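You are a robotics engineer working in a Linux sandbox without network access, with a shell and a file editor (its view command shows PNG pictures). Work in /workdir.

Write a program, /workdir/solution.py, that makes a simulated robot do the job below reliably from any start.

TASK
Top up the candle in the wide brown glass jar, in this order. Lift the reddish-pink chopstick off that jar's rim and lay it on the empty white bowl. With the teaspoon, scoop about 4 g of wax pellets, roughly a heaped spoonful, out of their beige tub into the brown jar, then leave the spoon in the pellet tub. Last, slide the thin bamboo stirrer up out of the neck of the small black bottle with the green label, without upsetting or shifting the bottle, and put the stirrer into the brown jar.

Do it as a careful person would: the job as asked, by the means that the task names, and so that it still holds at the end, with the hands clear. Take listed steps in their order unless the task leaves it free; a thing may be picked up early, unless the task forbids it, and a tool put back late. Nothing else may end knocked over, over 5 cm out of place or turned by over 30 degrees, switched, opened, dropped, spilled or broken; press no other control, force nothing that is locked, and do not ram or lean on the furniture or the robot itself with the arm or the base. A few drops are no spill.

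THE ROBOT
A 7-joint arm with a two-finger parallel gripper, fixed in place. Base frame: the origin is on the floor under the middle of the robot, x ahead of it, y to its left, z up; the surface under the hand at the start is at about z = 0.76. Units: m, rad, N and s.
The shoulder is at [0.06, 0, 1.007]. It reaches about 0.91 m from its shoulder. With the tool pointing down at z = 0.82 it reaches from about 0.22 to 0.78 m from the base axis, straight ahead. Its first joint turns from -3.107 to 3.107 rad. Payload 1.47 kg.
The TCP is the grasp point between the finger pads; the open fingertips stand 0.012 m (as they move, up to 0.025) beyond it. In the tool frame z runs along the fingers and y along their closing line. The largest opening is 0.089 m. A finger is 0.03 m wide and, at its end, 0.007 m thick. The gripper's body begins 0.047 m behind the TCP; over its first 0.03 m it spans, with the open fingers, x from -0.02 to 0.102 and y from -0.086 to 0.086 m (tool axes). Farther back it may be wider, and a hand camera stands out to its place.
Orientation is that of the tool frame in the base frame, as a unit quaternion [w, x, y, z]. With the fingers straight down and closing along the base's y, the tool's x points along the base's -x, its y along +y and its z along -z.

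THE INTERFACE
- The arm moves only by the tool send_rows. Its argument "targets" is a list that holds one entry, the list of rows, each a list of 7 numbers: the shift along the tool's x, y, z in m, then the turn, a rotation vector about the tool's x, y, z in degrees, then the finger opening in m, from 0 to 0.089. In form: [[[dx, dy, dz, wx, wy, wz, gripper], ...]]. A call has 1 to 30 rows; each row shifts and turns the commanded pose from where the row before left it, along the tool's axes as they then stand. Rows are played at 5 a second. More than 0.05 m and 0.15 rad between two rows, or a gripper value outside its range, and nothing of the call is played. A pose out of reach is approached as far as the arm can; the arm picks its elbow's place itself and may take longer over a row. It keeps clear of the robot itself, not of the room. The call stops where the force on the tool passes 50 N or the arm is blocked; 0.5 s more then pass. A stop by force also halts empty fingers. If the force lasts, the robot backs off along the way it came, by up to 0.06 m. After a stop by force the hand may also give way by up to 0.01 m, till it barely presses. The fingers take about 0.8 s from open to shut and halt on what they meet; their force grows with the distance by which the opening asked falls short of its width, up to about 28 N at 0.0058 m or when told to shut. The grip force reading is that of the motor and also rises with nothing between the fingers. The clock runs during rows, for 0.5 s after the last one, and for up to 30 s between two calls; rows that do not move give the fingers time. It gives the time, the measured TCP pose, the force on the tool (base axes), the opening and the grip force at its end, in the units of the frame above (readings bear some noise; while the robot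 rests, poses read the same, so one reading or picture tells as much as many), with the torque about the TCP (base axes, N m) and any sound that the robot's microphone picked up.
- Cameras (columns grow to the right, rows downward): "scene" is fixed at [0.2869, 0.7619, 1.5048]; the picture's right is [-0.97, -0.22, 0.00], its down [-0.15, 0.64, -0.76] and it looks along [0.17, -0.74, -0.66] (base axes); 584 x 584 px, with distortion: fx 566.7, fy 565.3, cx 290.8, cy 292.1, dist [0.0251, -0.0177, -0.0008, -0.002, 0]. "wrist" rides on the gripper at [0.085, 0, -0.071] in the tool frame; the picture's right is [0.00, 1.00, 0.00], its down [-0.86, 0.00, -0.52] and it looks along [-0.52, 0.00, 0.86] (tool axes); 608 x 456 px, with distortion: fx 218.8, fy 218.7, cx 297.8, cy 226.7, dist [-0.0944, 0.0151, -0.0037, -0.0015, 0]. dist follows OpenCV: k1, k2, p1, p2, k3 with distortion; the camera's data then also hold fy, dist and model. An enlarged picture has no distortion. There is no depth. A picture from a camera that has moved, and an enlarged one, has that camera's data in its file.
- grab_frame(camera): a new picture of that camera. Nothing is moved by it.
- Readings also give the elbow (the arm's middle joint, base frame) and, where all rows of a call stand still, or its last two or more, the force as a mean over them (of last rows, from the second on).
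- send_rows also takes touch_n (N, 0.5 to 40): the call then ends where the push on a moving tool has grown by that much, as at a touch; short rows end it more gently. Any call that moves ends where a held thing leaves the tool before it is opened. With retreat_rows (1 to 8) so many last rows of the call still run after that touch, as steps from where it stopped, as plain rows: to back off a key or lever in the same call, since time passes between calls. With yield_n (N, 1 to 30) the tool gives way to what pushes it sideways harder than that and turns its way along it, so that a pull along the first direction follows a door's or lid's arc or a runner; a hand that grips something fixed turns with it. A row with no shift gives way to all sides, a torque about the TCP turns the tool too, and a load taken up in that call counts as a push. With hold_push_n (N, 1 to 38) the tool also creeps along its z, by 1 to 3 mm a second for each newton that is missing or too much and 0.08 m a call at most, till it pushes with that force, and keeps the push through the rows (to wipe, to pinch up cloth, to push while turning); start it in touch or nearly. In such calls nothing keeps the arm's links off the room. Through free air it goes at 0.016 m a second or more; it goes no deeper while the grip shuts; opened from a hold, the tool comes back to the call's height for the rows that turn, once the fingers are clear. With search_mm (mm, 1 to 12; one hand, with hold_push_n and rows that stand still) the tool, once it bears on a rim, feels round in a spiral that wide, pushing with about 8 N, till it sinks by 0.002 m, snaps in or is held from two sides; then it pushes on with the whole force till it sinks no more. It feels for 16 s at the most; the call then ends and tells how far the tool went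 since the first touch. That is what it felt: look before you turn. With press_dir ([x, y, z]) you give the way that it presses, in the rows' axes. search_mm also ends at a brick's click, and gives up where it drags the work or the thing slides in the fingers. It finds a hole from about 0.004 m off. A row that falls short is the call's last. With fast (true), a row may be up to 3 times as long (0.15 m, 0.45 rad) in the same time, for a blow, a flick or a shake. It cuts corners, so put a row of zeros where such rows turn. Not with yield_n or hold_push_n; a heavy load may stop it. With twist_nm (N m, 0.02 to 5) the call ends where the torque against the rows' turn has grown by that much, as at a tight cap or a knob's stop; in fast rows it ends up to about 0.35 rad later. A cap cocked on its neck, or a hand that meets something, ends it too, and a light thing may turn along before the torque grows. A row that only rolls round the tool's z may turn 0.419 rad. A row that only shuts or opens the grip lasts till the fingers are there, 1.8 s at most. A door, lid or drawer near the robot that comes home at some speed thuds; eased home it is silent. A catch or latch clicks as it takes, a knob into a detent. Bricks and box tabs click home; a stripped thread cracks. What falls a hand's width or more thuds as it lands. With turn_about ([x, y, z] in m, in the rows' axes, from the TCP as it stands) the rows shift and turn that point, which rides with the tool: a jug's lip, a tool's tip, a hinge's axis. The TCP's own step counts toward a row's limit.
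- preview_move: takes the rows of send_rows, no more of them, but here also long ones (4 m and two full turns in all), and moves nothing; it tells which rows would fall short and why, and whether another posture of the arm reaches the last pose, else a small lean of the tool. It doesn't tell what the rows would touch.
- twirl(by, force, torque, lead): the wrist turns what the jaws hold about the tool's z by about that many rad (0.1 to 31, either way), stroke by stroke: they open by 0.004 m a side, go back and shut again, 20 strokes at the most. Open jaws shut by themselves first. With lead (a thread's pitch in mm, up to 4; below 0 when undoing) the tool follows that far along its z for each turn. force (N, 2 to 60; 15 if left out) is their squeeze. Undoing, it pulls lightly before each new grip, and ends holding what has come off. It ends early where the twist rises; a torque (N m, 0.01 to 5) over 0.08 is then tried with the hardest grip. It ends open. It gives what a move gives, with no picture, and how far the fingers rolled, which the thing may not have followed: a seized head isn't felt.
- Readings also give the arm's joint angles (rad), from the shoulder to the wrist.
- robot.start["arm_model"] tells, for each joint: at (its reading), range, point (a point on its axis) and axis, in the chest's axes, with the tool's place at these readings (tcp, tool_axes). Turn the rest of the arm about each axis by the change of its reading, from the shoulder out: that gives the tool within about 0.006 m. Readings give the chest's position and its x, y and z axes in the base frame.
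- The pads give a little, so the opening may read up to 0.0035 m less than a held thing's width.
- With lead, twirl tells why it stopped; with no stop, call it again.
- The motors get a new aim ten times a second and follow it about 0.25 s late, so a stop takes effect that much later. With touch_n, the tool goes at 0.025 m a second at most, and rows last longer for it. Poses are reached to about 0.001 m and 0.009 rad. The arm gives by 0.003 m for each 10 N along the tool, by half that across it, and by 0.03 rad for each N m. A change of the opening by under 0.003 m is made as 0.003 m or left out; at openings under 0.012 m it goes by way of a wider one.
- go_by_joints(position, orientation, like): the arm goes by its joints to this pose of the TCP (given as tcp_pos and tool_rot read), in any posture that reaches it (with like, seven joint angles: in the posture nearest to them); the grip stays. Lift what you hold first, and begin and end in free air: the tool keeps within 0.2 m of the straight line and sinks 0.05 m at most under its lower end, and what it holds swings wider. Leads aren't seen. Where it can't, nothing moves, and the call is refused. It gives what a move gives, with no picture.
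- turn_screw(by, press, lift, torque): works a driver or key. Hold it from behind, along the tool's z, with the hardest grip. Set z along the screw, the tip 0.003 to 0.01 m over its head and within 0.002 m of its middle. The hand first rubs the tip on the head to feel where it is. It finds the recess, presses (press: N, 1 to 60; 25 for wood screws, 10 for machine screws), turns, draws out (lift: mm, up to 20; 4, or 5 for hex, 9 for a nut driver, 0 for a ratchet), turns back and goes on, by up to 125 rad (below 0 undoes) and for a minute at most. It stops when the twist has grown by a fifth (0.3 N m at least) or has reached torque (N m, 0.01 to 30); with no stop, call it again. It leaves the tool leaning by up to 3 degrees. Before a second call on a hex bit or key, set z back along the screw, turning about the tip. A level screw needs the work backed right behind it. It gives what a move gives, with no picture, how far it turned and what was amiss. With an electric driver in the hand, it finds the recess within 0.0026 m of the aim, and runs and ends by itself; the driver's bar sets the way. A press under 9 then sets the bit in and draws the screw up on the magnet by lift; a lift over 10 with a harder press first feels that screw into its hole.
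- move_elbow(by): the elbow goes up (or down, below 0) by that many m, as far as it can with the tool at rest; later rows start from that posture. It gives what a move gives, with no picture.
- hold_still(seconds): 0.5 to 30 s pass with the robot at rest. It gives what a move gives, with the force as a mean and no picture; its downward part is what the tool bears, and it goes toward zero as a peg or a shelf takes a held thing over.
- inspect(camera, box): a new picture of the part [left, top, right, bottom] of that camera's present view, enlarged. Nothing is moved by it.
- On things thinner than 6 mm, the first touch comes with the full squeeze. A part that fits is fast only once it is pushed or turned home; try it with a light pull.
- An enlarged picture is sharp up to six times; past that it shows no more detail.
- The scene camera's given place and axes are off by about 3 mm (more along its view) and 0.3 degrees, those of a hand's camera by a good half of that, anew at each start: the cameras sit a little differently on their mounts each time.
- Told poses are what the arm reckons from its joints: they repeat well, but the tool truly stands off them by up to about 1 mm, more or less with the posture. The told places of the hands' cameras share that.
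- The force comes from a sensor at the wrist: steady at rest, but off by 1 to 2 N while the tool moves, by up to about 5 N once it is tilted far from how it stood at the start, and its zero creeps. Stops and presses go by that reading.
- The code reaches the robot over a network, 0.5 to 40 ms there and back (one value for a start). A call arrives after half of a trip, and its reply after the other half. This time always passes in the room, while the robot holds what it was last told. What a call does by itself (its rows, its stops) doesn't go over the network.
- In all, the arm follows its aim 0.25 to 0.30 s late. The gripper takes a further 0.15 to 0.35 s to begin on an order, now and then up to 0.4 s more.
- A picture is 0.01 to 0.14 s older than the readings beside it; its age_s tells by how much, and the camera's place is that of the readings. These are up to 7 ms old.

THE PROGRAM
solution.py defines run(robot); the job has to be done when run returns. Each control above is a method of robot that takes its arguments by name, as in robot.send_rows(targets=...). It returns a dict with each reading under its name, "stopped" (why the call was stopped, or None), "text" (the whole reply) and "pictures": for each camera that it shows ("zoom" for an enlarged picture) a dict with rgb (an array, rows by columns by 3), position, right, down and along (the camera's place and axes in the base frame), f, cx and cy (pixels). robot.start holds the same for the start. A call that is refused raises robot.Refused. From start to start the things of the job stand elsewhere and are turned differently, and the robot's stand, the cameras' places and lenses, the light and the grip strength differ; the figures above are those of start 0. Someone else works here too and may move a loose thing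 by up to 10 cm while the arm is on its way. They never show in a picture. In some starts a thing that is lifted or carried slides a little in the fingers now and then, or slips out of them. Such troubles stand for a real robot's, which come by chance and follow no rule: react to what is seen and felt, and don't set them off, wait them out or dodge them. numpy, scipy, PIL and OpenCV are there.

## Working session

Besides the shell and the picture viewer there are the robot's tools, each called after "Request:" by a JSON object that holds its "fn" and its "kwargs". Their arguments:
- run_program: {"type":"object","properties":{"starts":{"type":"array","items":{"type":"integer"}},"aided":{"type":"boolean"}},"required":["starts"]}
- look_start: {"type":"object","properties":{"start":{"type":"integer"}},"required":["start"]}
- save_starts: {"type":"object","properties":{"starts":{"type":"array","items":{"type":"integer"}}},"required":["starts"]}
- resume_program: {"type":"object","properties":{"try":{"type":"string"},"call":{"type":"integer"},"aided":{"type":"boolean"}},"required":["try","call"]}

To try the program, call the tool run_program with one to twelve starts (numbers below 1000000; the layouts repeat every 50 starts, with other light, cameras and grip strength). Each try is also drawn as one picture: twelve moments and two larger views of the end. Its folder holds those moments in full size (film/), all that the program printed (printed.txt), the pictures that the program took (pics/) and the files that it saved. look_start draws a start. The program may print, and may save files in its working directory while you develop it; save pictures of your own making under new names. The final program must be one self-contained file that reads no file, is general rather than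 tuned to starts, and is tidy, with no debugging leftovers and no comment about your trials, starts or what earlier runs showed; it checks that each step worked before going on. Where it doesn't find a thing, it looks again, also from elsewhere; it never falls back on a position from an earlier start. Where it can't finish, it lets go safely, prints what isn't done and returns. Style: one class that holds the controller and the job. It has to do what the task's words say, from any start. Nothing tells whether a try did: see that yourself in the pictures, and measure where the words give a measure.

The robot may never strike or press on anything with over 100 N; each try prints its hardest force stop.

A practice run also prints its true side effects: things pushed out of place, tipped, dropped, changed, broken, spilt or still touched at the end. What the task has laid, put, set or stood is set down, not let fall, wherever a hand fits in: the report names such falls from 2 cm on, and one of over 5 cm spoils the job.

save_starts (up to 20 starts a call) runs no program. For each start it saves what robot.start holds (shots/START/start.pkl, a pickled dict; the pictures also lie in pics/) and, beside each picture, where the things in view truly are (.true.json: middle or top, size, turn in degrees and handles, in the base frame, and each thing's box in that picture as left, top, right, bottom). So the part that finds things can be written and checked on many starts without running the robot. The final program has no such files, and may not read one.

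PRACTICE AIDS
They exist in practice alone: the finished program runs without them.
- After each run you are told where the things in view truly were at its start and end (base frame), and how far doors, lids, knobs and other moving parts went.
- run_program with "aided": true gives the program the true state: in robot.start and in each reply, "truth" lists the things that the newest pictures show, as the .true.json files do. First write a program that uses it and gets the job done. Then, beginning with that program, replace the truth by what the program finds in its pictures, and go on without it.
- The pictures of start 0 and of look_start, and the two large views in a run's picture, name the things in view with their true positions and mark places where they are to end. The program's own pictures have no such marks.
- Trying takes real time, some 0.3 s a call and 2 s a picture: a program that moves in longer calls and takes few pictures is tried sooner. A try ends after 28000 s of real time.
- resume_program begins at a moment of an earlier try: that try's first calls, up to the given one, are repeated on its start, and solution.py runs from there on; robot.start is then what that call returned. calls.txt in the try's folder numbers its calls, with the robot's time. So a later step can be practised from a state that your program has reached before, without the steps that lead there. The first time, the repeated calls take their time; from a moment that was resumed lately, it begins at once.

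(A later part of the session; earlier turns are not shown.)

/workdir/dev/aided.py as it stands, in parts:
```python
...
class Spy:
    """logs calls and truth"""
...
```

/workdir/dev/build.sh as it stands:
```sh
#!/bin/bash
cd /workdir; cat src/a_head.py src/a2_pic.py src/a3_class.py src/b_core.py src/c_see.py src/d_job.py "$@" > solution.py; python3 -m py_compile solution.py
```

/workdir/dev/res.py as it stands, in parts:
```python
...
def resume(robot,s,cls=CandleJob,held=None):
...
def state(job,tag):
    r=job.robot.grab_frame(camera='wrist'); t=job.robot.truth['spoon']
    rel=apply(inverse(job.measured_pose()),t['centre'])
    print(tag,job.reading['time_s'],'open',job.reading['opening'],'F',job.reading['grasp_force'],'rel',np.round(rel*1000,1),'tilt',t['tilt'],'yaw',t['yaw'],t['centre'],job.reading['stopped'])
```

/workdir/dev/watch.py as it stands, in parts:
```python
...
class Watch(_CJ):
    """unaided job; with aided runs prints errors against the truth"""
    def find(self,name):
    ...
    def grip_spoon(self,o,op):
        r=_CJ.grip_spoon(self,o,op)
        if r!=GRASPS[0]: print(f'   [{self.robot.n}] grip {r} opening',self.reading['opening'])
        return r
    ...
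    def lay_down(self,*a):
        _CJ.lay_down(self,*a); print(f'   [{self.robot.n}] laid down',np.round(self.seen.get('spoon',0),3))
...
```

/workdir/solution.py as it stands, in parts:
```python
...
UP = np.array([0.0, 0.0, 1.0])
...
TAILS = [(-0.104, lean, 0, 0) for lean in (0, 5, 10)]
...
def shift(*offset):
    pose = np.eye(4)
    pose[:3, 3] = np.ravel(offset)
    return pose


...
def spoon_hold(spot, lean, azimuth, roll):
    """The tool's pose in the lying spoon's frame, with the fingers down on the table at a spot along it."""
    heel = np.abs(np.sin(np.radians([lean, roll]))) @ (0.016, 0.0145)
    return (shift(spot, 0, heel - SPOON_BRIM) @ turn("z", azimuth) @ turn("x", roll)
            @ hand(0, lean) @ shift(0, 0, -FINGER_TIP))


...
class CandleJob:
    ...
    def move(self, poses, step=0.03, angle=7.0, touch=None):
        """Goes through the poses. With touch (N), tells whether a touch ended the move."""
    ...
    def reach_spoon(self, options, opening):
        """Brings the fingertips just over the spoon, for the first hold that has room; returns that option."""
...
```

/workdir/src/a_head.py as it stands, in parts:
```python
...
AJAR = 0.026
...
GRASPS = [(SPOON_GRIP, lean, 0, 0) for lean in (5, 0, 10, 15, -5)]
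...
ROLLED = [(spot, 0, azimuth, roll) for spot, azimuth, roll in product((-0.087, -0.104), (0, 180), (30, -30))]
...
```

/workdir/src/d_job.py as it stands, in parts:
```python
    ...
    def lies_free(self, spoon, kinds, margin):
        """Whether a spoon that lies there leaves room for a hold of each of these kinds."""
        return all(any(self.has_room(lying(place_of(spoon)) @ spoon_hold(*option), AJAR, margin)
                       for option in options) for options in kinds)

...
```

```bash
cd /workdir; cat src/c_see.py; cat dev/x14.py dev/res.py dev/watch.py; ls; ls tries 2>/dev/null | tail -5
```

```text
    # ---------------------------------------------------------------- looking

    def load_cameras(self, start):
        """Notes where the bench is and, by the open fingers, how far the hand camera is off its told place."""
        scene, wrist = start["pictures"]["scene"], develop(start["pictures"]["wrist"])
        eye, look = np.array(scene["position"]), np.array(scene["along"])
        self.bench = eye + look * (TABLE - eye[2]) / look[2]
        self.wrist = apply(inverse(self.pose), wrist["position"])
        edges = np.linspace(FINGER_EDGES[:, 0], FINGER_EDGES[:, 1], 12, axis=1) + (0, self.grip / 2, 0)
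        edges = np.vstack([edges, edges * (1, -1, 1)])

        def score(errors):
            return match(wrist, apply(self.pose, edges - errors[:, None, None])).mean(-1)

        value, error = peaks(score, lattice(*[np.arange(-0.007, 0.0075, 0.001)] * 3), (0.0006,) * 3)[0]
        self.camera_error = error if value > 0.45 else np.zeros(3)

    def look(self, at_held=False):
        """A picture from the hand camera; the hand and what it holds are left out unless asked for."""
        picture = develop(self.robot.grab_frame(camera="wrist")["pictures"]["wrist"])
        picture["position"] += self.pose[:3, :3] @ self.camera_error
        return picture if at_held else self.blank_hand(picture)

    def blank_hand(self, picture):
        points = self.hand_points(self.reading["opening"])
        fingers = points[(points[:, 2] > -0.07) & (np.abs(points[:, 0]) < 0.02)]
        body = lattice((0.022, -0.03), np.linspace(-0.062, 0.062, 7), (-0.046, -0.065))
        parts = [body] + [fingers[(side * fingers[:, 1] >= 0) & (low <= fingers[:, 2]) & (fingers[:, 2] <= high)]
                          for side in (1, -1) for low, high in ((-0.025, 0.03), (-0.07, -0.02))]
        if self.held:
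            cube = lattice(*[(-0.004, 0.004)] * 3)
            parts.append(apply(inverse(self.hold), self.shape_of(self.held)[:, None] + cube).reshape(-1, 3))
        mask = np.zeros(picture["rgb"].shape[:2], np.uint8)
        for part in parts:
            corners = np.transpose(project(picture, apply(self.measured_pose(), part))).astype(np.int32)
            cv2.fillConvexPoly(mask, cv2.convexHull(corners), 1)
        hidden = cv2.dilate(mask, np.ones((7, 7))) > 0
        picture["colour"][hidden] = picture["edges"][hidden] = np.nan
        return picture

    def view_of(self, point, distance=0.36, slant=0, swing=0):
        """A picture of a point from about this slant, and this swing round from the robot's side."""
        aim = hand(0, 9) @ turn("x", 24 if self.held else 0)
        options = product((0, 10, 20, 32, 45, -10, -20), (0, 20, -20, 40, -40, 70, -70, 100, -100))
        for more, further in sorted(options, key=lambda option: abs(option[0]) + abs(option[1]) / 2):
            pose = self.raised(shift(point) @ turn("z", self.outward(point) + swing + further)
                               @ turn("y", -slant - more) @ shift(0, 0, distance) @ aim @ shift(-self.wrist))
            joints = next(self.postures(pose), None)
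            if joints is not None and joints[3] < 2.85 and self.travel(pose):
                return self.look()
        raise RuntimeError("there is no place to look from")

    def lookouts(self):
        """Yields wide pictures of the bench: the last one taken, then new ones from other places."""
        if self.overview:
            yield self.overview
        for distance, swing in ((0.55, 0), (0.4, 0), (0.55, 40), (0.55, -40), (0.4, 80), (0.4, -80)):
            place = self.shoulder + distance * turn("z", self.outward(self.bench) + swing)[:3, 0]
            self.overview = self.view_of((*place[:2], TABLE), 0.52, 10)
            yield self.overview
            if not swing:
                yield develop(self.robot.grab_frame(camera="scene")["pictures"]["scene"])

    def bottles_in(self, picture, centre, radius):
        """A list of at most one (score, place); a wick in a dark jar must not pass for the stirrer."""
        guesses = patch(centre, radius, 0.003)
        for vessel in self.vessels.values():
            guesses = guesses[np.linalg.norm(guesses - vessel, axis=1) > 0.075]
        return [top for top in [bottle_in(picture, guesses)] if top[0] > 0.42]

    def leads(self, name):
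        """Yields places where a thing may be: where it was last seen, then what wide pictures suggest."""
        if name in self.seen:
            yield self.seen[name]
        for picture in self.lookouts():
            if name in RINGS:
                tops = [top for top in vessels_in(picture, name, self.bench, 0.7, 2) if top[0] > 0.33]
            elif name == "spoon":
                tops = [top for top in spoons_in(picture, self.bench, 0.7, 2) if top[0] > 0.35]
            else:
                tops = self.bottles_in(picture, self.bench, 0.7) if name == "stirrer" else []
                if name == "chopstick" or self.bottle is not None:
                    tops += [(value, ends.mean(0)) for value, ends in
                             sticks_in(picture, name, (*self.bench[:2], TABLE + 0.03), 0.7, 2) if value > 0.4]
            yield from (place[:2] for _, place in tops if self.within_reach(place))

    def find(self, name):
        """Measures where a thing is, from close by."""
        measure = {"spoon": self.measure_spoon, "chopstick": self.measure_stick,
                   "stirrer": self.measure_stirrer}.get(name, self.measure_vessel)
        if not any(measure(name, place) for place in self.leads(name)):
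            raise RuntimeError(f"the {name} can't be found")

    def close_in(self, search, place, enough):
        """Searches from over a place, and again while what turns up is doubtful or far off."""
        for slant, swing in ((0, 0), (10, 30), (20, -30), (0, 0)):
            value, found = search(self.view_of((*place[:2], TABLE), 0.36, slant, swing), place, 0.2)[0]
            if value < enough - 0.1 or not self.within_reach(found):
                break
            if value > enough and np.linalg.norm(found[:2] - place[:2]) < 0.05:
                return found
            place = found
        return None

    def measure_vessel(self, name, lead):
        place = self.close_in(lambda picture, *area: vessels_in(picture, name, *area), lead, 0.36)
        if place is not None:
            self.seen[name] = self.vessels[name] = place
        return place is not None

    def measure_spoon(self, name, lead):
        place = self.close_in(spoons_in, lead, 0.43)
        if place is not None:
            self.disturbed |= name in self.seen or np.linalg.norm(place[:2] - lead) > 0.025
            self.spoon_places.append(place[:2])
            self.note_spoon(place)
        return place is not None

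    def note_spoon(self, place):
        self.seen["spoon"] = place[:2]
        self.spoon = lying(place)

    def measure_stick(self, name, place):
        """Finds a lying or leaning stick from above, and its height from one side."""
        centre = np.r_[place, TABLE + 0.04]
        first = self.view_of(centre, 0.34)
        tops = [ends for value, ends in sticks_in(first, name, centre, 0.16, 3) if value > 0.25]
        if not tops:
            return False
        swing = (heading(tops[0][1] - tops[0][0]) - self.outward(centre)) % 180 - 90
        second = self.view_of(tops[0].mean(0), 0.34, 30, np.clip(swing, -60, 60))
        length = STICKS[name][0]
        for ends in tops:
            value, ends = triangulate(first, second, name, ends)
            low, high = ends[np.argsort(ends[:, 2])]
            shortfall = length - np.linalg.norm(high - low)
            in_jar = np.linalg.norm(low[:2] - self.vessels["jar"]) < 0.06 and high[2] - low[2] > 0.025
            if value > 0.4 and -0.02 < shortfall < (0.07 if in_jar else 0.02):
                direction = unit(high - low)
                self.sticks[name] = along(low - direction * shortfall * (1.0 if in_jar else 0.5), direction)
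                self.seen[name] = ends.mean(0)[:2]
                return True
        return False

    def measure_stirrer(self, name, place):
        """Finds the stirrer standing in its bottle, from three sides, or else where it has fallen."""
        for _, bottle in self.bottles_in(self.view_of((*place, TABLE + 0.08), 0.3, 42), place, 0.4):
            pictures = [self.view_of((*bottle[:2], TABLE + 0.08), 0.3, 42, swing) for swing in (-40, 0, 40)]
            value, (neck, top) = standing_stirrer(pictures, bottle)
            if value > 0.5:
                direction = unit(top - neck)
                self.sticks[name] = along(neck + direction * (TABLE + 0.004 - neck[2]) / direction[2], direction)
                self.seen[name] = self.bottle = neck[:2] - 0.014 * direction[:2]
                return True
        return self.bottle is not None and self.measure_stick(name, place)

    def confirm_stick(self, name):
        """Makes sure that the stick is still ahead of the fingers, and corrects its place sideways."""
        picture, stick = self.look(), self.sticks[name]
        if stick[2, 0] > 0.9:
            there = (bottle_looks(picture, patch(self.bottle, 0.004, 0.002)) > 0.25).any()
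        else:
            ends, side = apply(stick, self.shape_of(name)[[0, -1]]), self.pose[:3, 1]
            value, offsets = peaks(lambda offsets: ridge(picture, name, ends + offsets[..., None] * side),
                                   lattice(*[np.arange(-0.008, 0.0085, 0.001)] * 2), (0.0005, 0.0005))[0]
            there = value > 0.15
            if there:
                low, high = ends + offsets[:, None] * side
                self.sticks[name] = along(low, high - low)
        if not there:
            raise RuntimeError(f"the {name} was moved")

    def confirm_spoon(self):
        """Makes sure that the spoon is still under the fingers, and corrects its place."""
        before = self.spoon
        value, place = spoon_near(self.look(), place_of(before))
        self.note_spoon(place)
        distance, angle = gap(before, self.spoon)
        if value < 0.32 or distance > 0.008 or angle > 6:
            raise RuntimeError("the spoon was moved")

    def has_moved(self, name):
        """Looks at a vessel under the hand, if need be from higher up; tells whether to line up anew."""
        before, start = self.vessels[name], self.pose
        value, place = vessels_in(self.look(), name, before, 0.13)[0]
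        if value < 0.38 and (value < 0.1 or np.linalg.norm(place - before) > 0.012):
            self.retreat(UP * 0.1, 0.008)
            value, place = vessels_in(self.look(), name, before, 0.13)[0]
            self.move([start], 0.008)
        if value > 0.1 and np.linalg.norm(place - before) < 0.012:
            return False
        if value > 0.38:
            self.seen[name] = self.vessels[name] = place
        elif self.hidden == (name, self.held):
            return False
        else:
            self.find(name)
            self.hidden = (name, self.held) if np.linalg.norm(self.vessels[name] - before) < 0.012 else None
        return True

    def spoon_in_hand(self):
        """How the empty spoon shows in the fingers, as (score, change to its pose)."""
        return held_spoon(self.look(at_held=True), self.measured_pose() @ inverse(self.hold))

    def has_slid(self):
        """Tells whether the hold on the spoon had to be corrected."""
        value, change = self.spoon_in_hand()
        distance, angle = gap(np.eye(4), change)
        if value < 0.36 or (distance < 0.003 and angle < 3):
            return False
        self.hold = inverse(change) @ self.hold
        return True

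    def grams_in_jar(self):
        """A rough weight of the pellets in the jar, by the area that they cover."""
        self.pile = pale_places(self.view_of((*self.vessels["jar"], TABLE), 0.33), self.vessels["jar"])
        return (len(self.pile) - WICK_AREA) / AREA_PER_GRAM

    def leans_in(self, vessel):
        """Looks from up to three sides whether the spoon leans in the tub, or the stirrer in the jar."""
        self.find(vessel)
        centre = self.vessels[vessel]
        return any(leans_on_rim(self.view_of((*centre, TABLE), 0.33, slant, swing), vessel, centre) > 0.48
                   for slant, swing in ((0, 0), (12, 50), (12, -50)))
def run(robot):
    job=resume(robot,22,Watch,held=True); job.sticks={}; job.poured=True; print('joints',job.joints())
    print(job.attempt('pellets',job.add_pellets) and job.attempt('leave',job.leave_spoon),*VALUES,'calls',job.robot.n,'refused',job.robot.refused)

import pickle
def resume(robot,s,cls=CandleJob,held=None):
    st=pickle.load(open(f'/workdir/shots/{s%50}/start.pkl','rb'))
    now=robot.start; spy=Spy(robot); spy.start=st; job=cls(spy); spy.job=job
    job.reading=now; job.pose=job.measured_pose(); job.grip=0.0 if held else AJAR; job.camera_error=np.zeros(3)
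    for c in ('scene','wrist'):
        for t in json.load(open(f'/workdir/shots/{s%50}/pics/000_{c}.true.json'))['things']:
            if t['name'] in NAMES: spy.truth.setdefault(NAMES[t['name']],t)
    for n in OUTLINES: job.seen[n]=job.vessels[n]=np.array(spy.truth[n]['centre'][:2])
    if held: job.held='spoon'; job.hold=shift(SPOON_GRIP,0,0.0019-SPOON_BRIM)@hand(0,5)@shift(0,0,-FINGER_TIP)
    return job
def state(job,tag):
    r=job.robot.grab_frame(camera='wrist'); t=job.robot.truth['spoon']
    rel=apply(inverse(job.measured_pose()),t['centre'])
    print(tag,job.reading['time_s'],'open',job.reading['opening'],'F',job.reading['grasp_force'],'rel',np.round(rel*1000,1),'tilt',t['tilt'],'yaw',t['yaw'],t['centre'],job.reading['stopped'])

_CJ=CandleJob
class Watch(_CJ):
    """unaided job; with aided runs prints errors against the truth"""
    def find(self,name):
        was=self.robot.tag; self.robot.tag='find '+name; n0=self.robot.n; _CJ.find(self,name); self.robot.tag=was
        t=self.robot.truth.get(name); msg=''
        if t:
            c=np.array(t['centre'])
            if name in RINGS: e=self.vessels[name]-c[:2]
            elif name=='spoon': e=apply(self.spoon,(-0.047,0,0))[:2]-c[:2]
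            else: e=apply(self.sticks[name],(STICKS[name][0]/2,0,0))-c
            msg=f'err {np.round(e*1000,1)}'
            if np.linalg.norm(e)<0.005 and self.robot.n-n0<=(10 if name in STICKS else 6): return
        if t or self.robot.n-n0>10: print(f'   [{self.robot.n}] find {name} {self.robot.n-n0} calls {msg}')
    def has_moved(self,name):
        self.robot.tag='moved '+name; old=self.vessels[name]; r=_CJ.has_moved(self,name); self.robot.tag=''
        if r: print(f'   [{self.robot.n}] has_moved {name} {np.round((self.vessels[name]-old)*1000)}')
        return r
    def spoon_in_hand(self):
        self.robot.tag='hold spoon'; r=_CJ.spoon_in_hand(self); self.robot.tag=''; return r
    def has_slid(self):
        old=self.hold; r=_CJ.has_slid(self)
        if r: print(f'   [{self.robot.n}] slid {np.round(gap(old,self.hold),4)}')
        return r
    def confirm_stick(self,name):
        self.robot.tag='confirm '+name; _CJ.confirm_stick(self,name); self.robot.tag=''
    def confirm_spoon(self):
        self.robot.tag='confirm spoon'; _CJ.confirm_spoon(self); self.robot.tag=''
    def leans_in(self,v):
        self.robot.tag='leans '+v; r=_CJ.leans_in(self,v); self.robot.tag=''; return r
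    def grams_in_jar(self):
        self.robot.tag='grams'; r=_CJ.grams_in_jar(self); self.robot.tag=''; return r
    def press_spoon(self,o):
        h=_CJ.press_spoon(self,o); print(f'   [{self.robot.n}] press u={o[0][0]} height {h*1000:.1f} truth tilt',self.robot.truth.get('spoon',{}).get('tilt')); return h
    def grip_spoon(self,o,op):
        r=_CJ.grip_spoon(self,o,op)
        if r!=GRASPS[0]: print(f'   [{self.robot.n}] grip {r} opening',self.reading['opening'])
        return r
    def ferry(self,poses):
        self.low=True; r=_CJ.ferry(self,poses)
        if not self.low and self.held=='spoon': print(f'   [{self.robot.n}] ferry by free air {r}')
        return r
    def travel(self,*a):
        self.low=False; return _CJ.travel(self,*a)
    def lay_down(self,*a):
        _CJ.lay_down(self,*a); print(f'   [{self.robot.n}] laid down',np.round(self.seen.get('spoon',0),3))
def _logged(f,label):
    def g(*a):
        r=f(*a); VALUES.append(f'{label}{r:.2f}'); return r
    return g
_pp=pale_places
def pale_places(*a):
    r=_pp(*a); VALUES.append(f'g{(len(r)-WICK_AREA)/AREA_PER_GRAM:.2f}'); return r
VALUES=[]; leans_on_rim=_logged(leans_on_rim,'lean')
_hs=held_spoon
def held_spoon(*a):
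    r=_hs(*a); VALUES.append(f'h{r[0]:.2f}'); return r
def run(robot):
    spy=Spy(robot); job=Watch(spy); spy.job=job
    job.run(); print(*VALUES,'calls',spy.n,'cpu',round(time.process_time()))
__pycache__
dev
pics
runs
shots
solution.py
src
start0
```

```bash
cd /workdir; ls runs | tail -5; cat runs/039_start5022/printed.txt | head -60; sed -n '195,235p' runs/039_start5022/calls.txt | cut -c1-200; cat dev/aided.py | head -80
```

```text
037_start5038
037_start5042
037_start5045
038_start5022
039_start5022
joints [ 1.506 -0.963 -0.815  2.396  2.478 -1.091 -1.892]
   [1] stopped: the held thing left the tool; the commanded pose is now the measured one
Trying to pellets: the spoon slipped out of the fingers.
   [22] press u=-0.052 height 3.1 truth tilt 176
Trying to pellets: the fingers missed the spoon.
   [53] press u=-0.052 height 3.5 truth tilt 176
   [63] grip (-0.087, 0, 0, 30) opening 0.0032
   [70] laid down [0.54 0.1 ]
   [82] press u=-0.052 height 9.3 truth tilt 18
   [92] press u=-0.104 height 5.6 truth tilt 18
Trying to pellets: the spoon doesn't sit right in the fingers.
   [131] press u=-0.052 height 8.9 truth tilt 18
   [141] press u=-0.104 height 5.9 truth tilt 18
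Trying to pellets: the spoon doesn't sit right in the fingers.
   [180] press u=-0.052 height 9.1 truth tilt 18
   [190] press u=-0.104 height 6.2 truth tilt 18
Trying to pellets: the spoon doesn't sit right in the fingers.
   [229] press u=-0.052 height 9.1 truth tilt 18
   [239] press u=-0.104 height 5.9 truth tilt 18
Trying to pellets: the spoon doesn't sit right in the fingers.
   [278] press u=-0.052 height 9.1 truth tilt 18
   [288] press u=-0.104 height 6.1 truth tilt 18
   [307] slid [2.30e-03 2.75e+00]
True g2.76 g2.77 h0.39 g2.71 h0.39 g2.68 h0.36 g2.74 h0.37 g2.77 h0.48 h0.54 h0.55 g5.40 h0.58 lean0.82 calls 338 refused 0
195 359.3 s send_rows
196 360.1 s go_by_joints
197 360.1 s preview_move
198 361.6 s send_rows
199 361.7 s grab_frame
200 364.4 s send_rows
201 364.5 s grab_frame
202 367.2 s send_rows
203 369.4 s send_rows
204 370.9 s send_rows
205 372.6 s send_rows
206 373.5 s go_by_joints
207 373.5 s preview_move
208 375.0 s send_rows
209 375.0 s grab_frame
210 377.8 s send_rows
211 377.8 s grab_frame
212 379.1 s send_rows
213 381.0 s send_rows
214 381.7 s send_rows
215 383.2 s send_rows
216 384.5 s send_rows
217 385.6 s send_rows
218 385.6 s grab_frame
219 388.6 s send_rows
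220 390.1 s send_rows
221 391.1 s hold_still
222 393.2 s send_rows
223 394.6 s send_rows
224 396.1 s send_rows
225 397.4 s send_rows
226 401.4 s go_by_joints
227 401.4 s grab_frame
228 402.5 s go_by_joints
229 402.5 s grab_frame
230 404.0 s go_by_joints
231 404.0 s grab_frame
232 406.8 s go_by_joints
233 406.8 s grab_frame
234 409.9 s send_rows
235 413.8 s go_by_joints

import json, time
NAMES={'amber candle jar':'jar','bamboo stirrer':'stirrer','oil bottle':'bottle','rosewood chopstick':'chopstick','teaspoon':'spoon','wax pellet tub':'tub','weighing bowl':'bowl'}
class Spy:
    """logs calls and truth"""
    def __init__(s,robot):
        s.r=robot; s.start=robot.start; s.Refused=robot.Refused; s.truth={}; s.log=open('log.jsonl','w'); s.n=0; s.refused=0; s.tag=''; s.job=None; s.seen={}; s.was={}; s.note('start',robot.start)
    def note(s,what,rep):
        for t in rep.get('truth') or []:
            if t['name'] in NAMES:
                n=NAMES[t['name']]; old=s.truth.get(n); s.truth[n]=t
                held=s.job.held if s.job else None
                if n==held: s.was[n]=s.n+3
                if old and n!=held and np.linalg.norm(np.subtract(old['centre'],t['centre']))>(0.004 if n in('jar','bowl','tub','bottle') else 0.014) and abs(s.n-s.seen.get(n,-9))<1000 and s.was.get(n,-9)<s.seen.get(n,0):
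                    print(f"   [{s.n}] MOVED {n} {old['centre']} {old['yaw']} -> {t['centre']} {t['yaw']} tilt {t['tilt']} tcp {rep.get('tcp_pos')}")
                s.seen[n]=s.n
        pics={k:{a:(b.tolist() if hasattr(b,'tolist') else b) for a,b in p.items() if a!='rgb'} for k,p in (rep.get('pictures') or {}).items()}
        s.log.write(json.dumps(dict(n=s.n,what=what,tag=s.tag,held=s.job.held if s.job else None,truth=s.truth,fresh=[k for k,v in s.seen.items() if v==s.n],pics=pics,**{k:rep.get(k) for k in ('time_s','tcp_pos','tool_rot','opening','stopped','joint angles','contact_force')}))+'\n'); s.log.flush()
        for k,p in (rep.get('pictures') or {}).items():
            if what!='start': cv2.imwrite(f'v{s.n:03d}_{k}.png',p['rgb'][...,::-1])
    def __getattr__(s,a):
        def f(**kw):
            s.n+=1
            try: rep=getattr(s.r,a)(**kw)
            except s.r.Refused as e:
                s.refused+=1
                if s.refused<3: print(f'   [{s.n}] refused {a}: {str(e)[:200]}')
                raise
            if rep.get('stopped') and 'as was asked' not in rep['stopped']: print(f'   [{s.n}] stopped: {rep["stopped"][:90]}')
            if a=='preview_move' and 'would fall short' in rep: print(f'   [{s.n}] preview: {rep["text"][:200]}')
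            s.note(a,rep); s.last=rep; return rep
        return f
```

```bash
cd /workdir; cat > dev/x15.py <<'EOF'
def run(robot):
    job=resume(robot,22,Watch); job.sticks={}; job.grip=0.0
    job.seen['spoon']=np.array([0.54,0.10]); job.find('spoon'); state(job,'found')
    for force in (3,6,10):
        hold=spoon_hold(*job.reach_spoon(TAILS,0.0))
        job.move([shift(UP*-0.004)@job.spoon@hold],0.0015,touch=force)
        print('force',force,'height',round((job.pose-job.spoon@hold)[2,3]*1000,1),job.reading['contact_force'],job.reading['torque'])
        state(job,'pressed')
        job.move([shift(UP*0.03)@job.pose],0.004); state(job,'lifted')
EOF
dev/build.sh dev/aided.py dev/watch.py dev/res.py dev/x15.py; sed -n '188,195p' runs/039_start5022/calls.txt
```

```text
188 349.6 s send_rows
189 349.6 s grab_frame
190 352.4 s send_rows
191 352.4 s grab_frame
192 354.5 s send_rows
193 356.6 s send_rows
194 357.5 s send_rows
195 359.3 s send_rows
```

Request:
{"fn": "resume_program", "kwargs": {"try": "039_start5022", "call": 193, "aided": true}}

```text
start 5022: the program crashed; ended at 373 s after 11 calls; force stops 0; side effects: chopstick dark on the floor; spilled 5 ml or g; chopstick dark was pushed out of place; spoon was dropped, not set down; something was spilt; picture: runs/040_start5022/film.png
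truly, at the start (base frame, m): rosewood chopstick middle [0.602, -0.134, 0.843], turned 77.0 degrees; weighing bowl middle [0.714, -0.328, 0.788], turned 98.0 degrees; teaspoon middle [0.396, 0.104, 0.767], turned -45.0 degrees; wax pellet tub middle [0.377, -0.304, 0.804], turned -37.0 degrees; amber candle jar middle [0.609, -0.157, 0.817], turned -90.0 degrees; bamboo stirrer middle [0.762, 0.064, 0.838], turned 78.0 degrees; oil bottle middle [0.763, 0.07, 0.79], turned -102.0 degrees
truly, at the end (base frame, m): rosewood chopstick middle [0.606, -0.291, 0.763], turned -144.0 degrees; weighing bowl middle [0.714, -0.328, 0.788], turned 98.0 degrees; teaspoon middle [0.777, -0.198, 0.767], turned 146.0 degrees; wax pellet tub middle [0.377, -0.306, 0.804], turned -37.0 degrees; amber candle jar middle [0.609, -0.157, 0.817], turned -90.0 degrees; bamboo stirrer middle [0.762, 0.064, 0.838], turned 78.0 degrees; oil bottle middle [0.763, 0.07, 0.79], turned -102.0 degrees; clear candle jar middle [0.777, -0.12, 0.821], turned -90.0 degrees; rose bud middle [0.676, -0.085, 0.767], turned -115.0 degrees; rose bud middle [0.691, -0.089, 0.767], turned -142.0 degrees; rose bud middle [0.66, -0.088, 0.765], turned -78.0 degrees; rose bud middle [0.651, -0.076, 0.765], turned -79.0 degrees; rose bud middle [0.694, -0.074, 0.768], turned -28.0 degrees; rose bud middle [0.671, -0.071, 0.767], turned 12.0 degrees; rose bud middle [0.672, -0.055, 0.769], turned 39.0 degrees; rose bud middle [0.656, -0.065, 0.766], turned 105.0 degrees
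   [9] find spoon 9 calls err [-1.8  1.4]
found 369.8 open 0.0 F 16.9 rel [ 77.2  13.6 285.6] tilt 13 yaw 146.0 [0.777, -0.198, 0.767] None
Traceback (most recent call last):
  File "solution.py", line 1653, in run
    hold=spoon_hold(*job.reach_spoon(TAILS,0.0))
                     ~~~~~~~~~~~~~~~^^^^^^^^^^^
  File "solution.py", line 1255, in reach_spoon
    raise RuntimeError("the spoon can't be reached")
RuntimeError: the spoon can't be reached
```

```bash
cd /workdir; ls runs/039_start5022 runs/040_start5022 | grep -v '^v' | head -40; for r in 038 039 040; do wc -l runs/${r}_start5022/calls.txt; done; diff <(head -193 runs/039_start5022/calls.txt) <(head -193 runs/040_start5022/calls.txt) | head -30; python3 - <<'EOF'
import json
for l in open('/workdir/runs/039_start5022/log.jsonl'):
    d=json.loads(l)
    if d['n'] in (0,1,5,20,60,70,75,82,92,330) : print(d['n'],d['what'],d['time_s'],d['tcp_pos'],{k:v['centre'] for k,v in d['truth'].items() if k in('spoon','chopstick')})
EOF
```

```text
runs/039_start5022:
calls.txt
film
film.png
log.jsonl
pics
printed.txt
solution.py

runs/040_start5022:
calls.txt
film
film.png
log.jsonl
pics
printed.txt
solution.py
112 runs/038_start5022/calls.txt
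449 runs/039_start5022/calls.txt
204 runs/040_start5022/calls.txt
112,193c112,193
< 112 228.0 s go_by_joints
< 113 230.2 s send_rows
< 114 231.9 s send_rows
< 115 234.3 s go_by_joints
< 116 238.5 s go_by_joints
< 117 240.6 s go_by_joints
< 118 240.6 s grab_frame
< 119 241.7 s go_by_joints
< 120 241.7 s grab_frame
< 121 243.0 s go_by_joints
< 122 243.0 s grab_frame
< 123 245.9 s go_by_joints
< 124 245.9 s grab_frame
< 125 248.6 s send_rows
< 126 252.4 s go_by_joints
< 127 252.4 s preview_move
< 128 254.7 s send_rows
< 129 254.7 s grab_frame
< 130 257.4 s send_rows
< 131 257.4 s grab_frame
< 132 260.9 s send_rows
< 133 263.7 s send_rows
< 134 265.1 s send_rows
< 135 266.9 s send_rows
< 136 268.2 s go_by_joints
< 137 268.2 s preview_move
< 138 269.7 s send_rows
< 139 272.4 s send_rows
< 140 273.6 s send_rows
0 start 226.5 [0.3371, 0.0685, 0.9978] {'chopstick': [0.699, -0.333, 0.82], 'spoon': [0.346, 0.072, 0.985]}
1 go_by_joints 228.0 [0.485, 0.1531, 1.1323] {'chopstick': [0.699, -0.333, 0.82], 'spoon': [0.566, 0.152, 0.766]}
5 go_by_joints 238.5 [0.6441, -0.1678, 1.5512] {'chopstick': [0.699, -0.333, 0.82], 'spoon': [0.565, 0.15, 0.768]}
20 grab_frame None None {'chopstick': [0.699, -0.333, 0.82], 'spoon': [0.565, 0.15, 0.768]}
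60 send_rows 317.2 [0.6073, 0.1591, 0.7948] {'chopstick': [0.699, -0.333, 0.82], 'spoon': [0.565, 0.151, 0.768]}
70 send_rows 336.1 [0.5962, 0.0468, 0.8267] {'chopstick': [0.699, -0.333, 0.82], 'spoon': [0.564, 0.091, 0.767]}
75 go_by_joints 348.1 [0.5713, 0.0909, 0.9966] {'chopstick': [0.699, -0.333, 0.82], 'spoon': [0.564, 0.091, 0.767]}
82 send_rows 356.6 [0.5726, 0.0902, 0.8253] {'chopstick': [0.699, -0.333, 0.82], 'spoon': [0.564, 0.091, 0.767]}
92 send_rows 369.4 [0.6231, 0.0885, 0.8211] {'chopstick': [0.699, -0.333, 0.82], 'spoon': [0.564, 0.091, 0.767]}
330 send_rows 720.1 [0.3614, -0.3032, 0.8597] {'chopstick': [0.699, -0.333, 0.82], 'spoon': [0.36, -0.303, 0.839]}
```

View /workdir/runs/040_start5022/film.png

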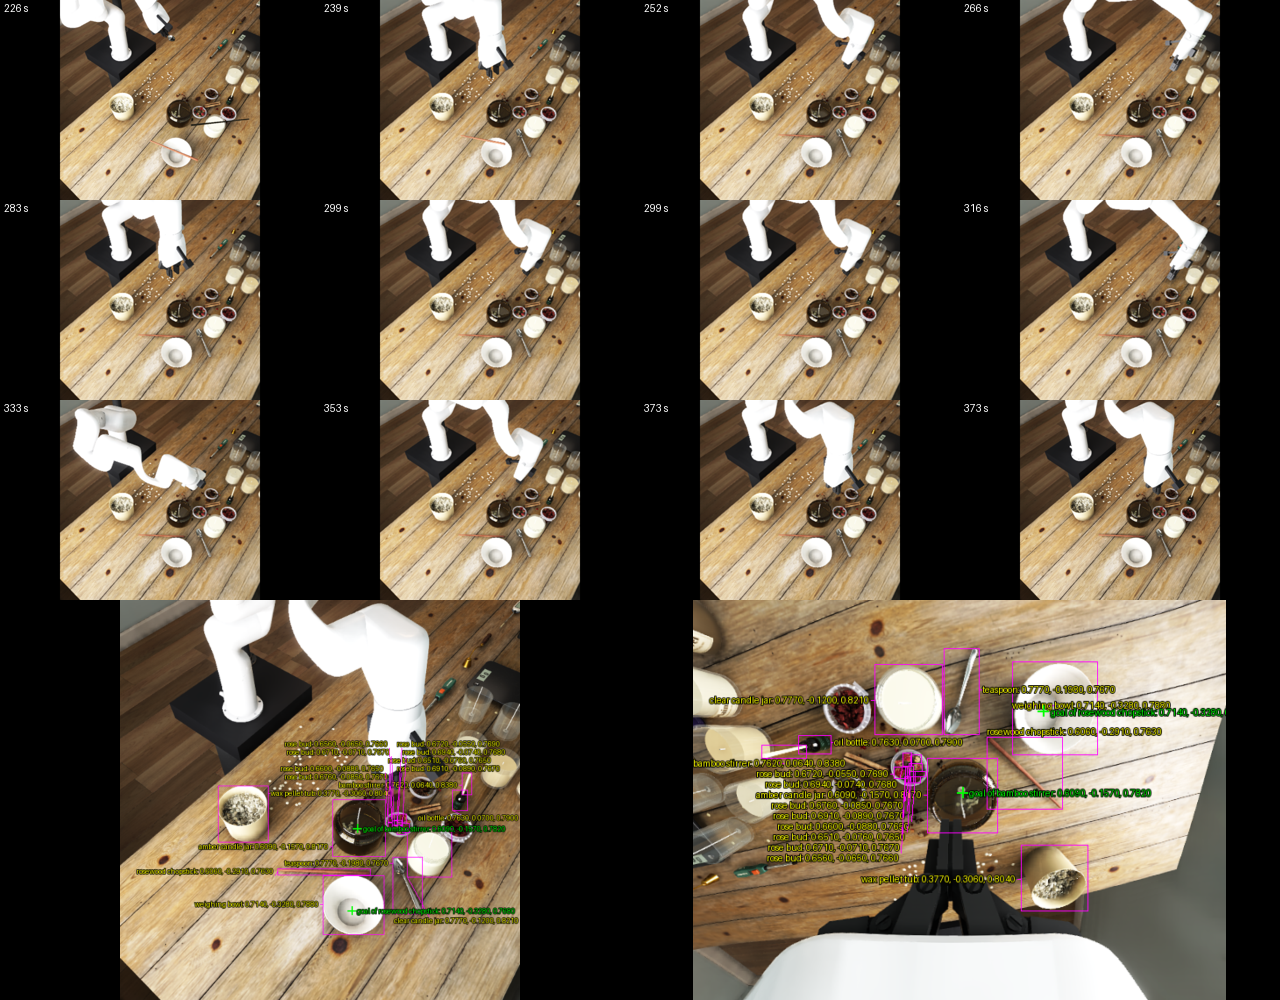

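```bash
cd /workdir; sed -n '105,122p' runs/040_start5022/calls.txt; ls runs/040_start5022/film runs/040_start5022/pics | head -50; cat runs/038_start5022/printed.txt | tail -20; cat dev/x13.py
```

```text
105 216.6 s send_rows
106 218.5 s send_rows
107 220.0 s hold_still
108 224.2 s send_rows
109 225.3 s send_rows
110 226.5 s go_by_joints
111 226.5 s grab_frame
112 228.8 s go_by_joints
113 230.3 s send_rows
114 232.0 s send_rows
115 233.3 s go_by_joints
116 236.7 s go_by_joints
117 238.8 s go_by_joints
118 238.8 s grab_frame
119 239.9 s go_by_joints
120 239.9 s grab_frame
121 241.4 s go_by_joints
122 241.4 s grab_frame
runs/040_start5022/film:
00_226s.png
01_239s.png
02_252s.png
03_266s.png
04_283s.png
05_299s.png
06_299s.png
07_316s.png
08_333s.png
09_353s.png
10_373s.png
11_373s.png

runs/040_start5022/pics:
236_wrist.json
236_wrist.png
238_wrist.json
238_wrist.png
240_wrist.json
240_wrist.png
242_wrist.json
242_wrist.png
243_wrist.json
243_wrist.png
   [951] ferry by free air False
   [954] ferry by free air False
   [958] ferry by free air False
   [962] ferry by free air False
   [964] ferry by free air False
   [967] ferry by free air False
   [970] ferry by free air False
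   [970] ferry by free air False
   [972] ferry by free air False
Traceback (most recent call last):
  File "solution.py", line 1638, in run
    job.vessels['jar']=np.array(place); tip=job.scoop()
                                            ~~~~~~~~~^^
  File "solution.py", line 1349, in scoop
    raise RuntimeError("there is no way from the tub to the jar")
RuntimeError: there is no way from the tub to the jar
def run(robot):
    job=resume(robot,22,Watch,held=True); job.sticks={}; job.has_moved=lambda n: False; job.has_slid=lambda: False
    for pitch,place in ((28,(0.42,-0.12)),(38,(0.40,0.02)),(48,(0.53,0.08))):
        job.vessels['jar']=np.array(place); tip=job.scoop()
        az=heading((job.pose@inverse(job.hold))[:3,0]); a,b=job.in_tub(az,SCOOP[:2])
        job.move_spoon([blend(a,b,pitch/48)],0.004,2.5); job.robot.hold_still(seconds=1.0); job.move_spoon([a],0.008,5.0)
        job.pour(tip); p=job.view_of((*place,TABLE),0.30); u,v=project(p,np.array([[*place,TABLE]]))
        cv2.imwrite(f'shed{pitch}.png',p['rgb'][max(0,int(v[0])-75):int(v[0])+75,max(0,int(u[0])-75):int(u[0])+75,::-1])
```

```bash
cd /workdir; cp dev/final_4.py solution.py; cat dev/sim.py; cat dev/build.sh; python3 - <<'EOF'
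import json,glob
import numpy as np
for f in sorted(glob.glob('/workdir/runs/0*/log.jsonl')):
    hits=[]
    for l in open(f):
        d=json.loads(l); j=d.get('joint angles')
        if j and abs(j[4])>2 and j[5]<0: hits.append((d['n'],d.get('held')))
    if hits: print(f.split('/')[-2],len(hits),hits[:4])
EOF
```

```text
# kinematic dry run of the whole job, perception replaced by the truth
from pv import *
class Bot:
    class Refused(Exception): pass
    def __init__(s,st): s.start=st; s.q=np.array(st['joint angles']); s.log=[]; s.tag=''; s.open=0.089
    def rep(s,stopped=None):
        p=s.j.chain(s.q)[0] if s.p is None else s.p
        return {'tcp_pos':p[:3,3],'tool_rot':np.roll(Rotation.from_matrix(p[:3,:3]).as_quat(),1),'joint angles':s.q,'opening':s.open,'stopped':stopped}
    def go_by_joints(s,position,orientation,like):
        q=np.array(like); s.log.append(('go',s.tag,s.j.post_room(q),min(s.j.post_room(x) for x in np.linspace(s.q,q,12)),q[1],q[2],min(apply(s.j.chain(x)[0],s.j.tool_points())[:,2].min() for x in np.linspace(s.q,q,8)),max(np.degrees(np.arccos(-s.j.chain(x)[0][2,2])) for x in np.linspace(s.q,q,8)),position[2])); s.q=q
        s.p=shift(position); s.p[:3,:3]=Rotation.from_quat(np.roll(orientation,-1)).as_matrix(); return s.rep()
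    def preview_move(s,targets): return {}
    def hold_still(s,seconds): return s.rep()
    def send_rows(s,targets,touch_n=None):
        p=s.j.pose
        for r in targets[0]:
            d=shift(r[:3]); d[:3,:3]=Rotation.from_rotvec(r[3:6],degrees=True).as_matrix(); p=p@d
            q=s.j.solve(p,s.q)
            if q is not None: s.q=q
            s.log.append(('row' if q is not None else 'short',s.tag,s.j.post_room(s.q),1,s.q[1],s.q[2])); s.open=max(r[6],0.007)
        s.p=p; return s.rep()
class Job(CandleJob):
    def look(s,at_held=False): return 1
    def find(s,name):
        L=s.L; s.robot.tag='find '+name
        if s.overview is None: next(s.lookouts())
        c=np.array(L[name]['centre'])
        if name in RINGS: s.view_of((*c[:2],TABLE),0.36); s.vessels[name]=c[:2]
        elif name=='spoon':
            f=shift(*c[:2],0.77)@turn('z',L[name]['yaw']+s.spin)@shift(0.047,0,0); s.view_of((*f[:2,3],TABLE),0.36); s.spoon=f; s.spoon_places.append(f[:2,3])
        elif name=='chopstick':
            if name not in s.sticks: e=true_ends(L,name); s.sticks[name]=along(e[0],e[1]-e[0])
            m=apply(s.sticks[name],(.107,0,0)); s.view_of(m,.34); s.view_of(m,.34,30,np.clip((heading(s.sticks[name][:3,0])-s.outward(m))%180-90,-60,60))
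        else:
            s.bottle=np.array(L['bottle']['centre'][:2]); s.view_of((*s.vessels['jar'],TABLE+.08),.3,42); az=[]
            for sw in (-40,0,40):
                s.view_of((*s.bottle,TABLE+.08),.3,42,sw); az.append(round((heading(s.bottle-apply(s.pose,s.wrist)[:2])-s.outward(s.bottle)+180)%360-180))
            s.msg+=f' views{az}'*int(max(abs(np.subtract(az,(-40,0,40))))>3)
            e=true_ends(L,name); s.sticks[name]=along(e[0],e[1]-e[0])
        s.robot.tag='after '+name
    def ferry(s,poses):
        s.low=True; z=s.pose[2,3]; n=len(s.robot.log); w=s.low_way(poses[0]); r=CandleJob.ferry(s,poses)
        rot=sum(gap(a,b)[1] for a,b in zip(w,w[1:]))
        s.msg+=f" {s.held[:2]}:{'low' if s.low else 'AIR'}{rot:.0f}/{100*(max(p[2,3] for p in w)-max(z,poses[0][2,3])):.0f}"; return r
    def travel(s,*a): s.low=False; return CandleJob.travel(s,*a)
    def confirm_stick(s,n): pass
    def confirm_spoon(s): pass
    def has_moved(s,n): return False
    def spoon_in_hand(s): return 1,np.eye(4)
    def feel_table(s,g): s.move([g])
    def grams_in_jar(s): s.view_of((*s.vessels['jar'],TABLE),.33); s.pile=np.zeros((1,2)); return 2.5
    def leans_in(s,v): s.find(v); s.view_of((*s.vessels[v],TABLE),.33); return True
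def dry(n,spin=0):
    b=Bot(start(n)); j=Job(b); b.j=j; j.L=layout(n); j.msg=''; j.spin=spin; t0=time.time()
    try:
        for step in (j.move_chopstick,j.add_pellets,j.leave_spoon,j.move_stirrer): step()
    except RuntimeError as e: j.msg+=f' FAIL {e}'
    go=[l for l in b.log if l[0]=='go']; rows=[l for l in b.log if l[0]!='go']
    r=min(rows,key=lambda l:l[2]); w=min(go[1:],key=lambda l:l[3])
    print(n,f"go {min(l[2] for l in go):.3f} sweep {w[3]:.3f} x{sum(l[3]<.1 for l in go)} rows {r[2]:.3f} {r[1] if r[2]<.12 else ''} short {sum(l[0]=='short' for l in rows)} j2 {min(l[4] for l in go):.2f} low {min(l[6] for l in go):.2f} tilt {max(l[7] for l in go):.0f} top {max(l[8] for l in go):.2f} n{len(go)} t{time.time()-t0:.0f}{j.msg}",flush=True)
    return j
if __name__=='__main__':
    for n in eval(sys.argv[1]): dry(n,*map(int,sys.argv[2:]))
#!/bin/bash
cd /workdir; cat src/a_head.py src/a2_pic.py src/a3_class.py src/b_core.py src/c_see.py src/d_job.py "$@" > solution.py; python3 -m py_compile solution.py
018_start15 1 [(187, None)]
023_start45 1 [(354, None)]
034_start3020 1 [(41, None)]
035_start3021 3 [(44, None), (45, None), (46, None)]
038_start5022 18 [(14, 'spoon'), (15, 'spoon'), (39, 'spoon'), (49, 'spoon')]
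039_start5022 5 [(0, None), (1, 'spoon'), (2, None), (3, None)]
```

```bash
cd /workdir
cat > dev/x15.py <<'EOF'
def tilt_now(job):
    job.robot.grab_frame(camera='wrist'); return job.robot.truth['spoon']['tilt']
def press(job,force,wiggle=0):
    hold=spoon_hold(*job.reach_spoon(TAILS,0.0))
    job.move([shift(UP*-0.004)@job.spoon@hold],0.0015,touch=force)
    h=(job.pose-job.spoon@hold)[2,3]*1000; f=job.reading['contact_force']
    if wiggle:
        p=job.pose; job.move([p@shift(0,wiggle,0),p@shift(0,-wiggle,0),p],0.002)
    job.move([shift(UP*0.03)@job.pose],0.004); t=tilt_now(job)
    print(f'force {force} wiggle {wiggle} height {h:.1f} F {f} -> tilt {t}',job.robot.truth['spoon']['centre'],job.robot.truth['spoon']['yaw']); return t
def run(robot):
    spy=Spy(robot); job=Watch(spy); spy.job=job
    for n in ('tub','bowl','jar','spoon'): job.find(n)
    for roll in (35,-35):
        job.grip_spoon(GRASPS,AJAR); job.move([shift(UP*0.03)@job.pose],0.004)
        job.lay_down(roll,lambda spoon: job.lies_free(spoon,(GRASPS,TAILS,ROLLED),0.012)); job.find('spoon'); print('laid: tilt',spy.truth['spoon']['tilt'])
        for force,wiggle in ((3,0),(8,0),(3,0.003)):
            if press(job,force,wiggle)<8: break
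EOF
dev/build.sh dev/aided.py dev/watch.py dev/x15.py
```

```text
(no output)
```

Request:
{"fn": "run_program", "kwargs": {"starts": [5022,5035], "aided": true}}

```text
start 5022: the program ran to its end; ended at 107 s after 76 calls; force stops 0; side effects: none; picture: runs/041_start5022/film.png
truly, at the start (base frame, m): rosewood chopstick middle [0.602, -0.134, 0.843], turned 77.0 degrees; weighing bowl middle [0.714, -0.328, 0.788], turned 98.0 degrees; teaspoon middle [0.396, 0.104, 0.767], turned -45.0 degrees; wax pellet tub middle [0.377, -0.304, 0.804], turned -37.0 degrees; amber candle jar middle [0.609, -0.157, 0.817], turned -90.0 degrees; bamboo stirrer middle [0.762, 0.064, 0.838], turned 78.0 degrees; oil bottle middle [0.763, 0.07, 0.79], turned -102.0 degrees
truly, at the end (base frame, m): rosewood chopstick middle [0.602, -0.134, 0.843], turned 77.0 degrees; weighing bowl middle [0.714, -0.328, 0.788], turned 98.0 degrees; teaspoon middle [0.439, 0.053, 0.767], turned -44.0 degrees; wax pellet tub middle [0.377, -0.304, 0.804], turned -37.0 degrees; amber candle jar middle [0.609, -0.157, 0.817], turned -90.0 degrees; bamboo stirrer middle [0.762, 0.064, 0.838], turned 78.0 degrees; oil bottle middle [0.763, 0.07, 0.79], turned -102.0 degrees; rose petal middle [0.529, -0.046, 0.763], turned 8.0 degrees; rose petal middle [0.562, -0.051, 0.763], turned 11.0 degrees; rose petal middle [0.571, -0.045, 0.763], turned -80.0 degrees; rose petal middle [0.624, 0.041, 0.763], turned -102.0 degrees; star anise middle [0.644, 0.059, 0.765], turned -102.0 degrees; star anise middle [0.657, 0.068, 0.765], turned -106.0 degrees; star anise middle [0.654, 0.043, 0.768], turned -59.0 degrees; star anise middle [0.659, 0.082, 0.767],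 turned -73.0 degrees; star anise lid middle [0.664, 0.064, 0.763], turned -90.0 degrees
   [31] laid down [0.46 0.04]
laid: tilt 13
force 3 wiggle 0 height 3.3 F [0.1, -0.1, 1.0] -> tilt 5 [0.443, 0.058, 0.767] -43.0
   [63] laid down [0.46 0.04]
laid: tilt 18
force 3 wiggle 0 height 3.1 F [0.5, -0.3, 1.2] -> tilt 5 [0.439, 0.053, 0.767] -44.0

start 5035: the program ran to its end; ended at 106 s after 74 calls; force stops 0; side effects: none; picture: runs/041_start5035/film.png
truly, at the start (base frame, m): rosewood chopstick middle [0.284, 0.702, 0.843], turned 168.0 degrees; weighing bowl middle [0.466, 0.655, 0.788], turned 158.0 degrees; teaspoon middle [0.197, 0.374, 0.767], turned 14.0 degrees; wax pellet tub middle [0.138, 0.559, 0.804], turned 178.0 degrees; amber candle jar middle [0.307, 0.709, 0.817], turned 0.0 degrees; bamboo stirrer middle [0.085, 0.862, 0.838], turned 168.0 degrees; oil bottle middle [0.079, 0.863, 0.79], turned -12.0 degrees; lighter key middle [-0.262, 0.625, 0.78], slid to -0.0 (shut 0.0, open 0.004); candle lighter middle [-0.237, 0.625, 0.769], turned 0.0 degrees
truly, at the end (base frame, m): rosewood chopstick middle [0.284, 0.702, 0.843], turned 168.0 degrees; weighing bowl middle [0.466, 0.655, 0.788], turned 158.0 degrees; teaspoon middle [0.262, 0.447, 0.767], turned 133.0 degrees; wax pellet tub middle [0.138, 0.559, 0.804], turned 178.0 degrees; amber candle jar middle [0.307, 0.709, 0.817], turned 0.0 degrees; bamboo stirrer middle [0.085, 0.862, 0.838], turned 168.0 degrees; oil bottle middle [0.079, 0.863, 0.79], turned -12.0 degrees; rose petal middle [0.196, 0.629, 0.763], turned 98.0 degrees; rose petal middle [0.182, 0.644, 0.763], turned 96.0 degrees; rose petal middle [0.201, 0.662, 0.763], turned 101.0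 degrees; rose petal middle [0.195, 0.671, 0.763], turned 10.0 degrees; rose petal middle [0.202, 0.687, 0.763], turned 33.0 degrees; rose bud middle [0.214, 0.756, 0.766], turned -165.0 degrees; rose petal middle [0.109, 0.724, 0.763], turned -12.0 degrees; rose bud middle [0.221, 0.771, 0.767], turned 102.0 degrees; rose petal lid middle [0.222, 0.775, 0.763], turned 0.0 degrees
truly, parts that move: lighter key slides from 0 (shut) to 4 (open) mm: -0 at the start, -0 to -0 on the way, -0 at the end
   [28] laid down [0.26 0.44]
laid: tilt 13
force 3 wiggle 0 height 3.3 F [-0.4, 0.0, 1.3] -> tilt 0 [0.235, 0.438, 0.767] 15.0
   [61] laid down [0.24 0.46]
laid: tilt 18
force 3 wiggle 0 height 4.0 F [-0.1, 0.1, 0.2] -> tilt 5 [0.262, 0.447, 0.767] 133.0
```

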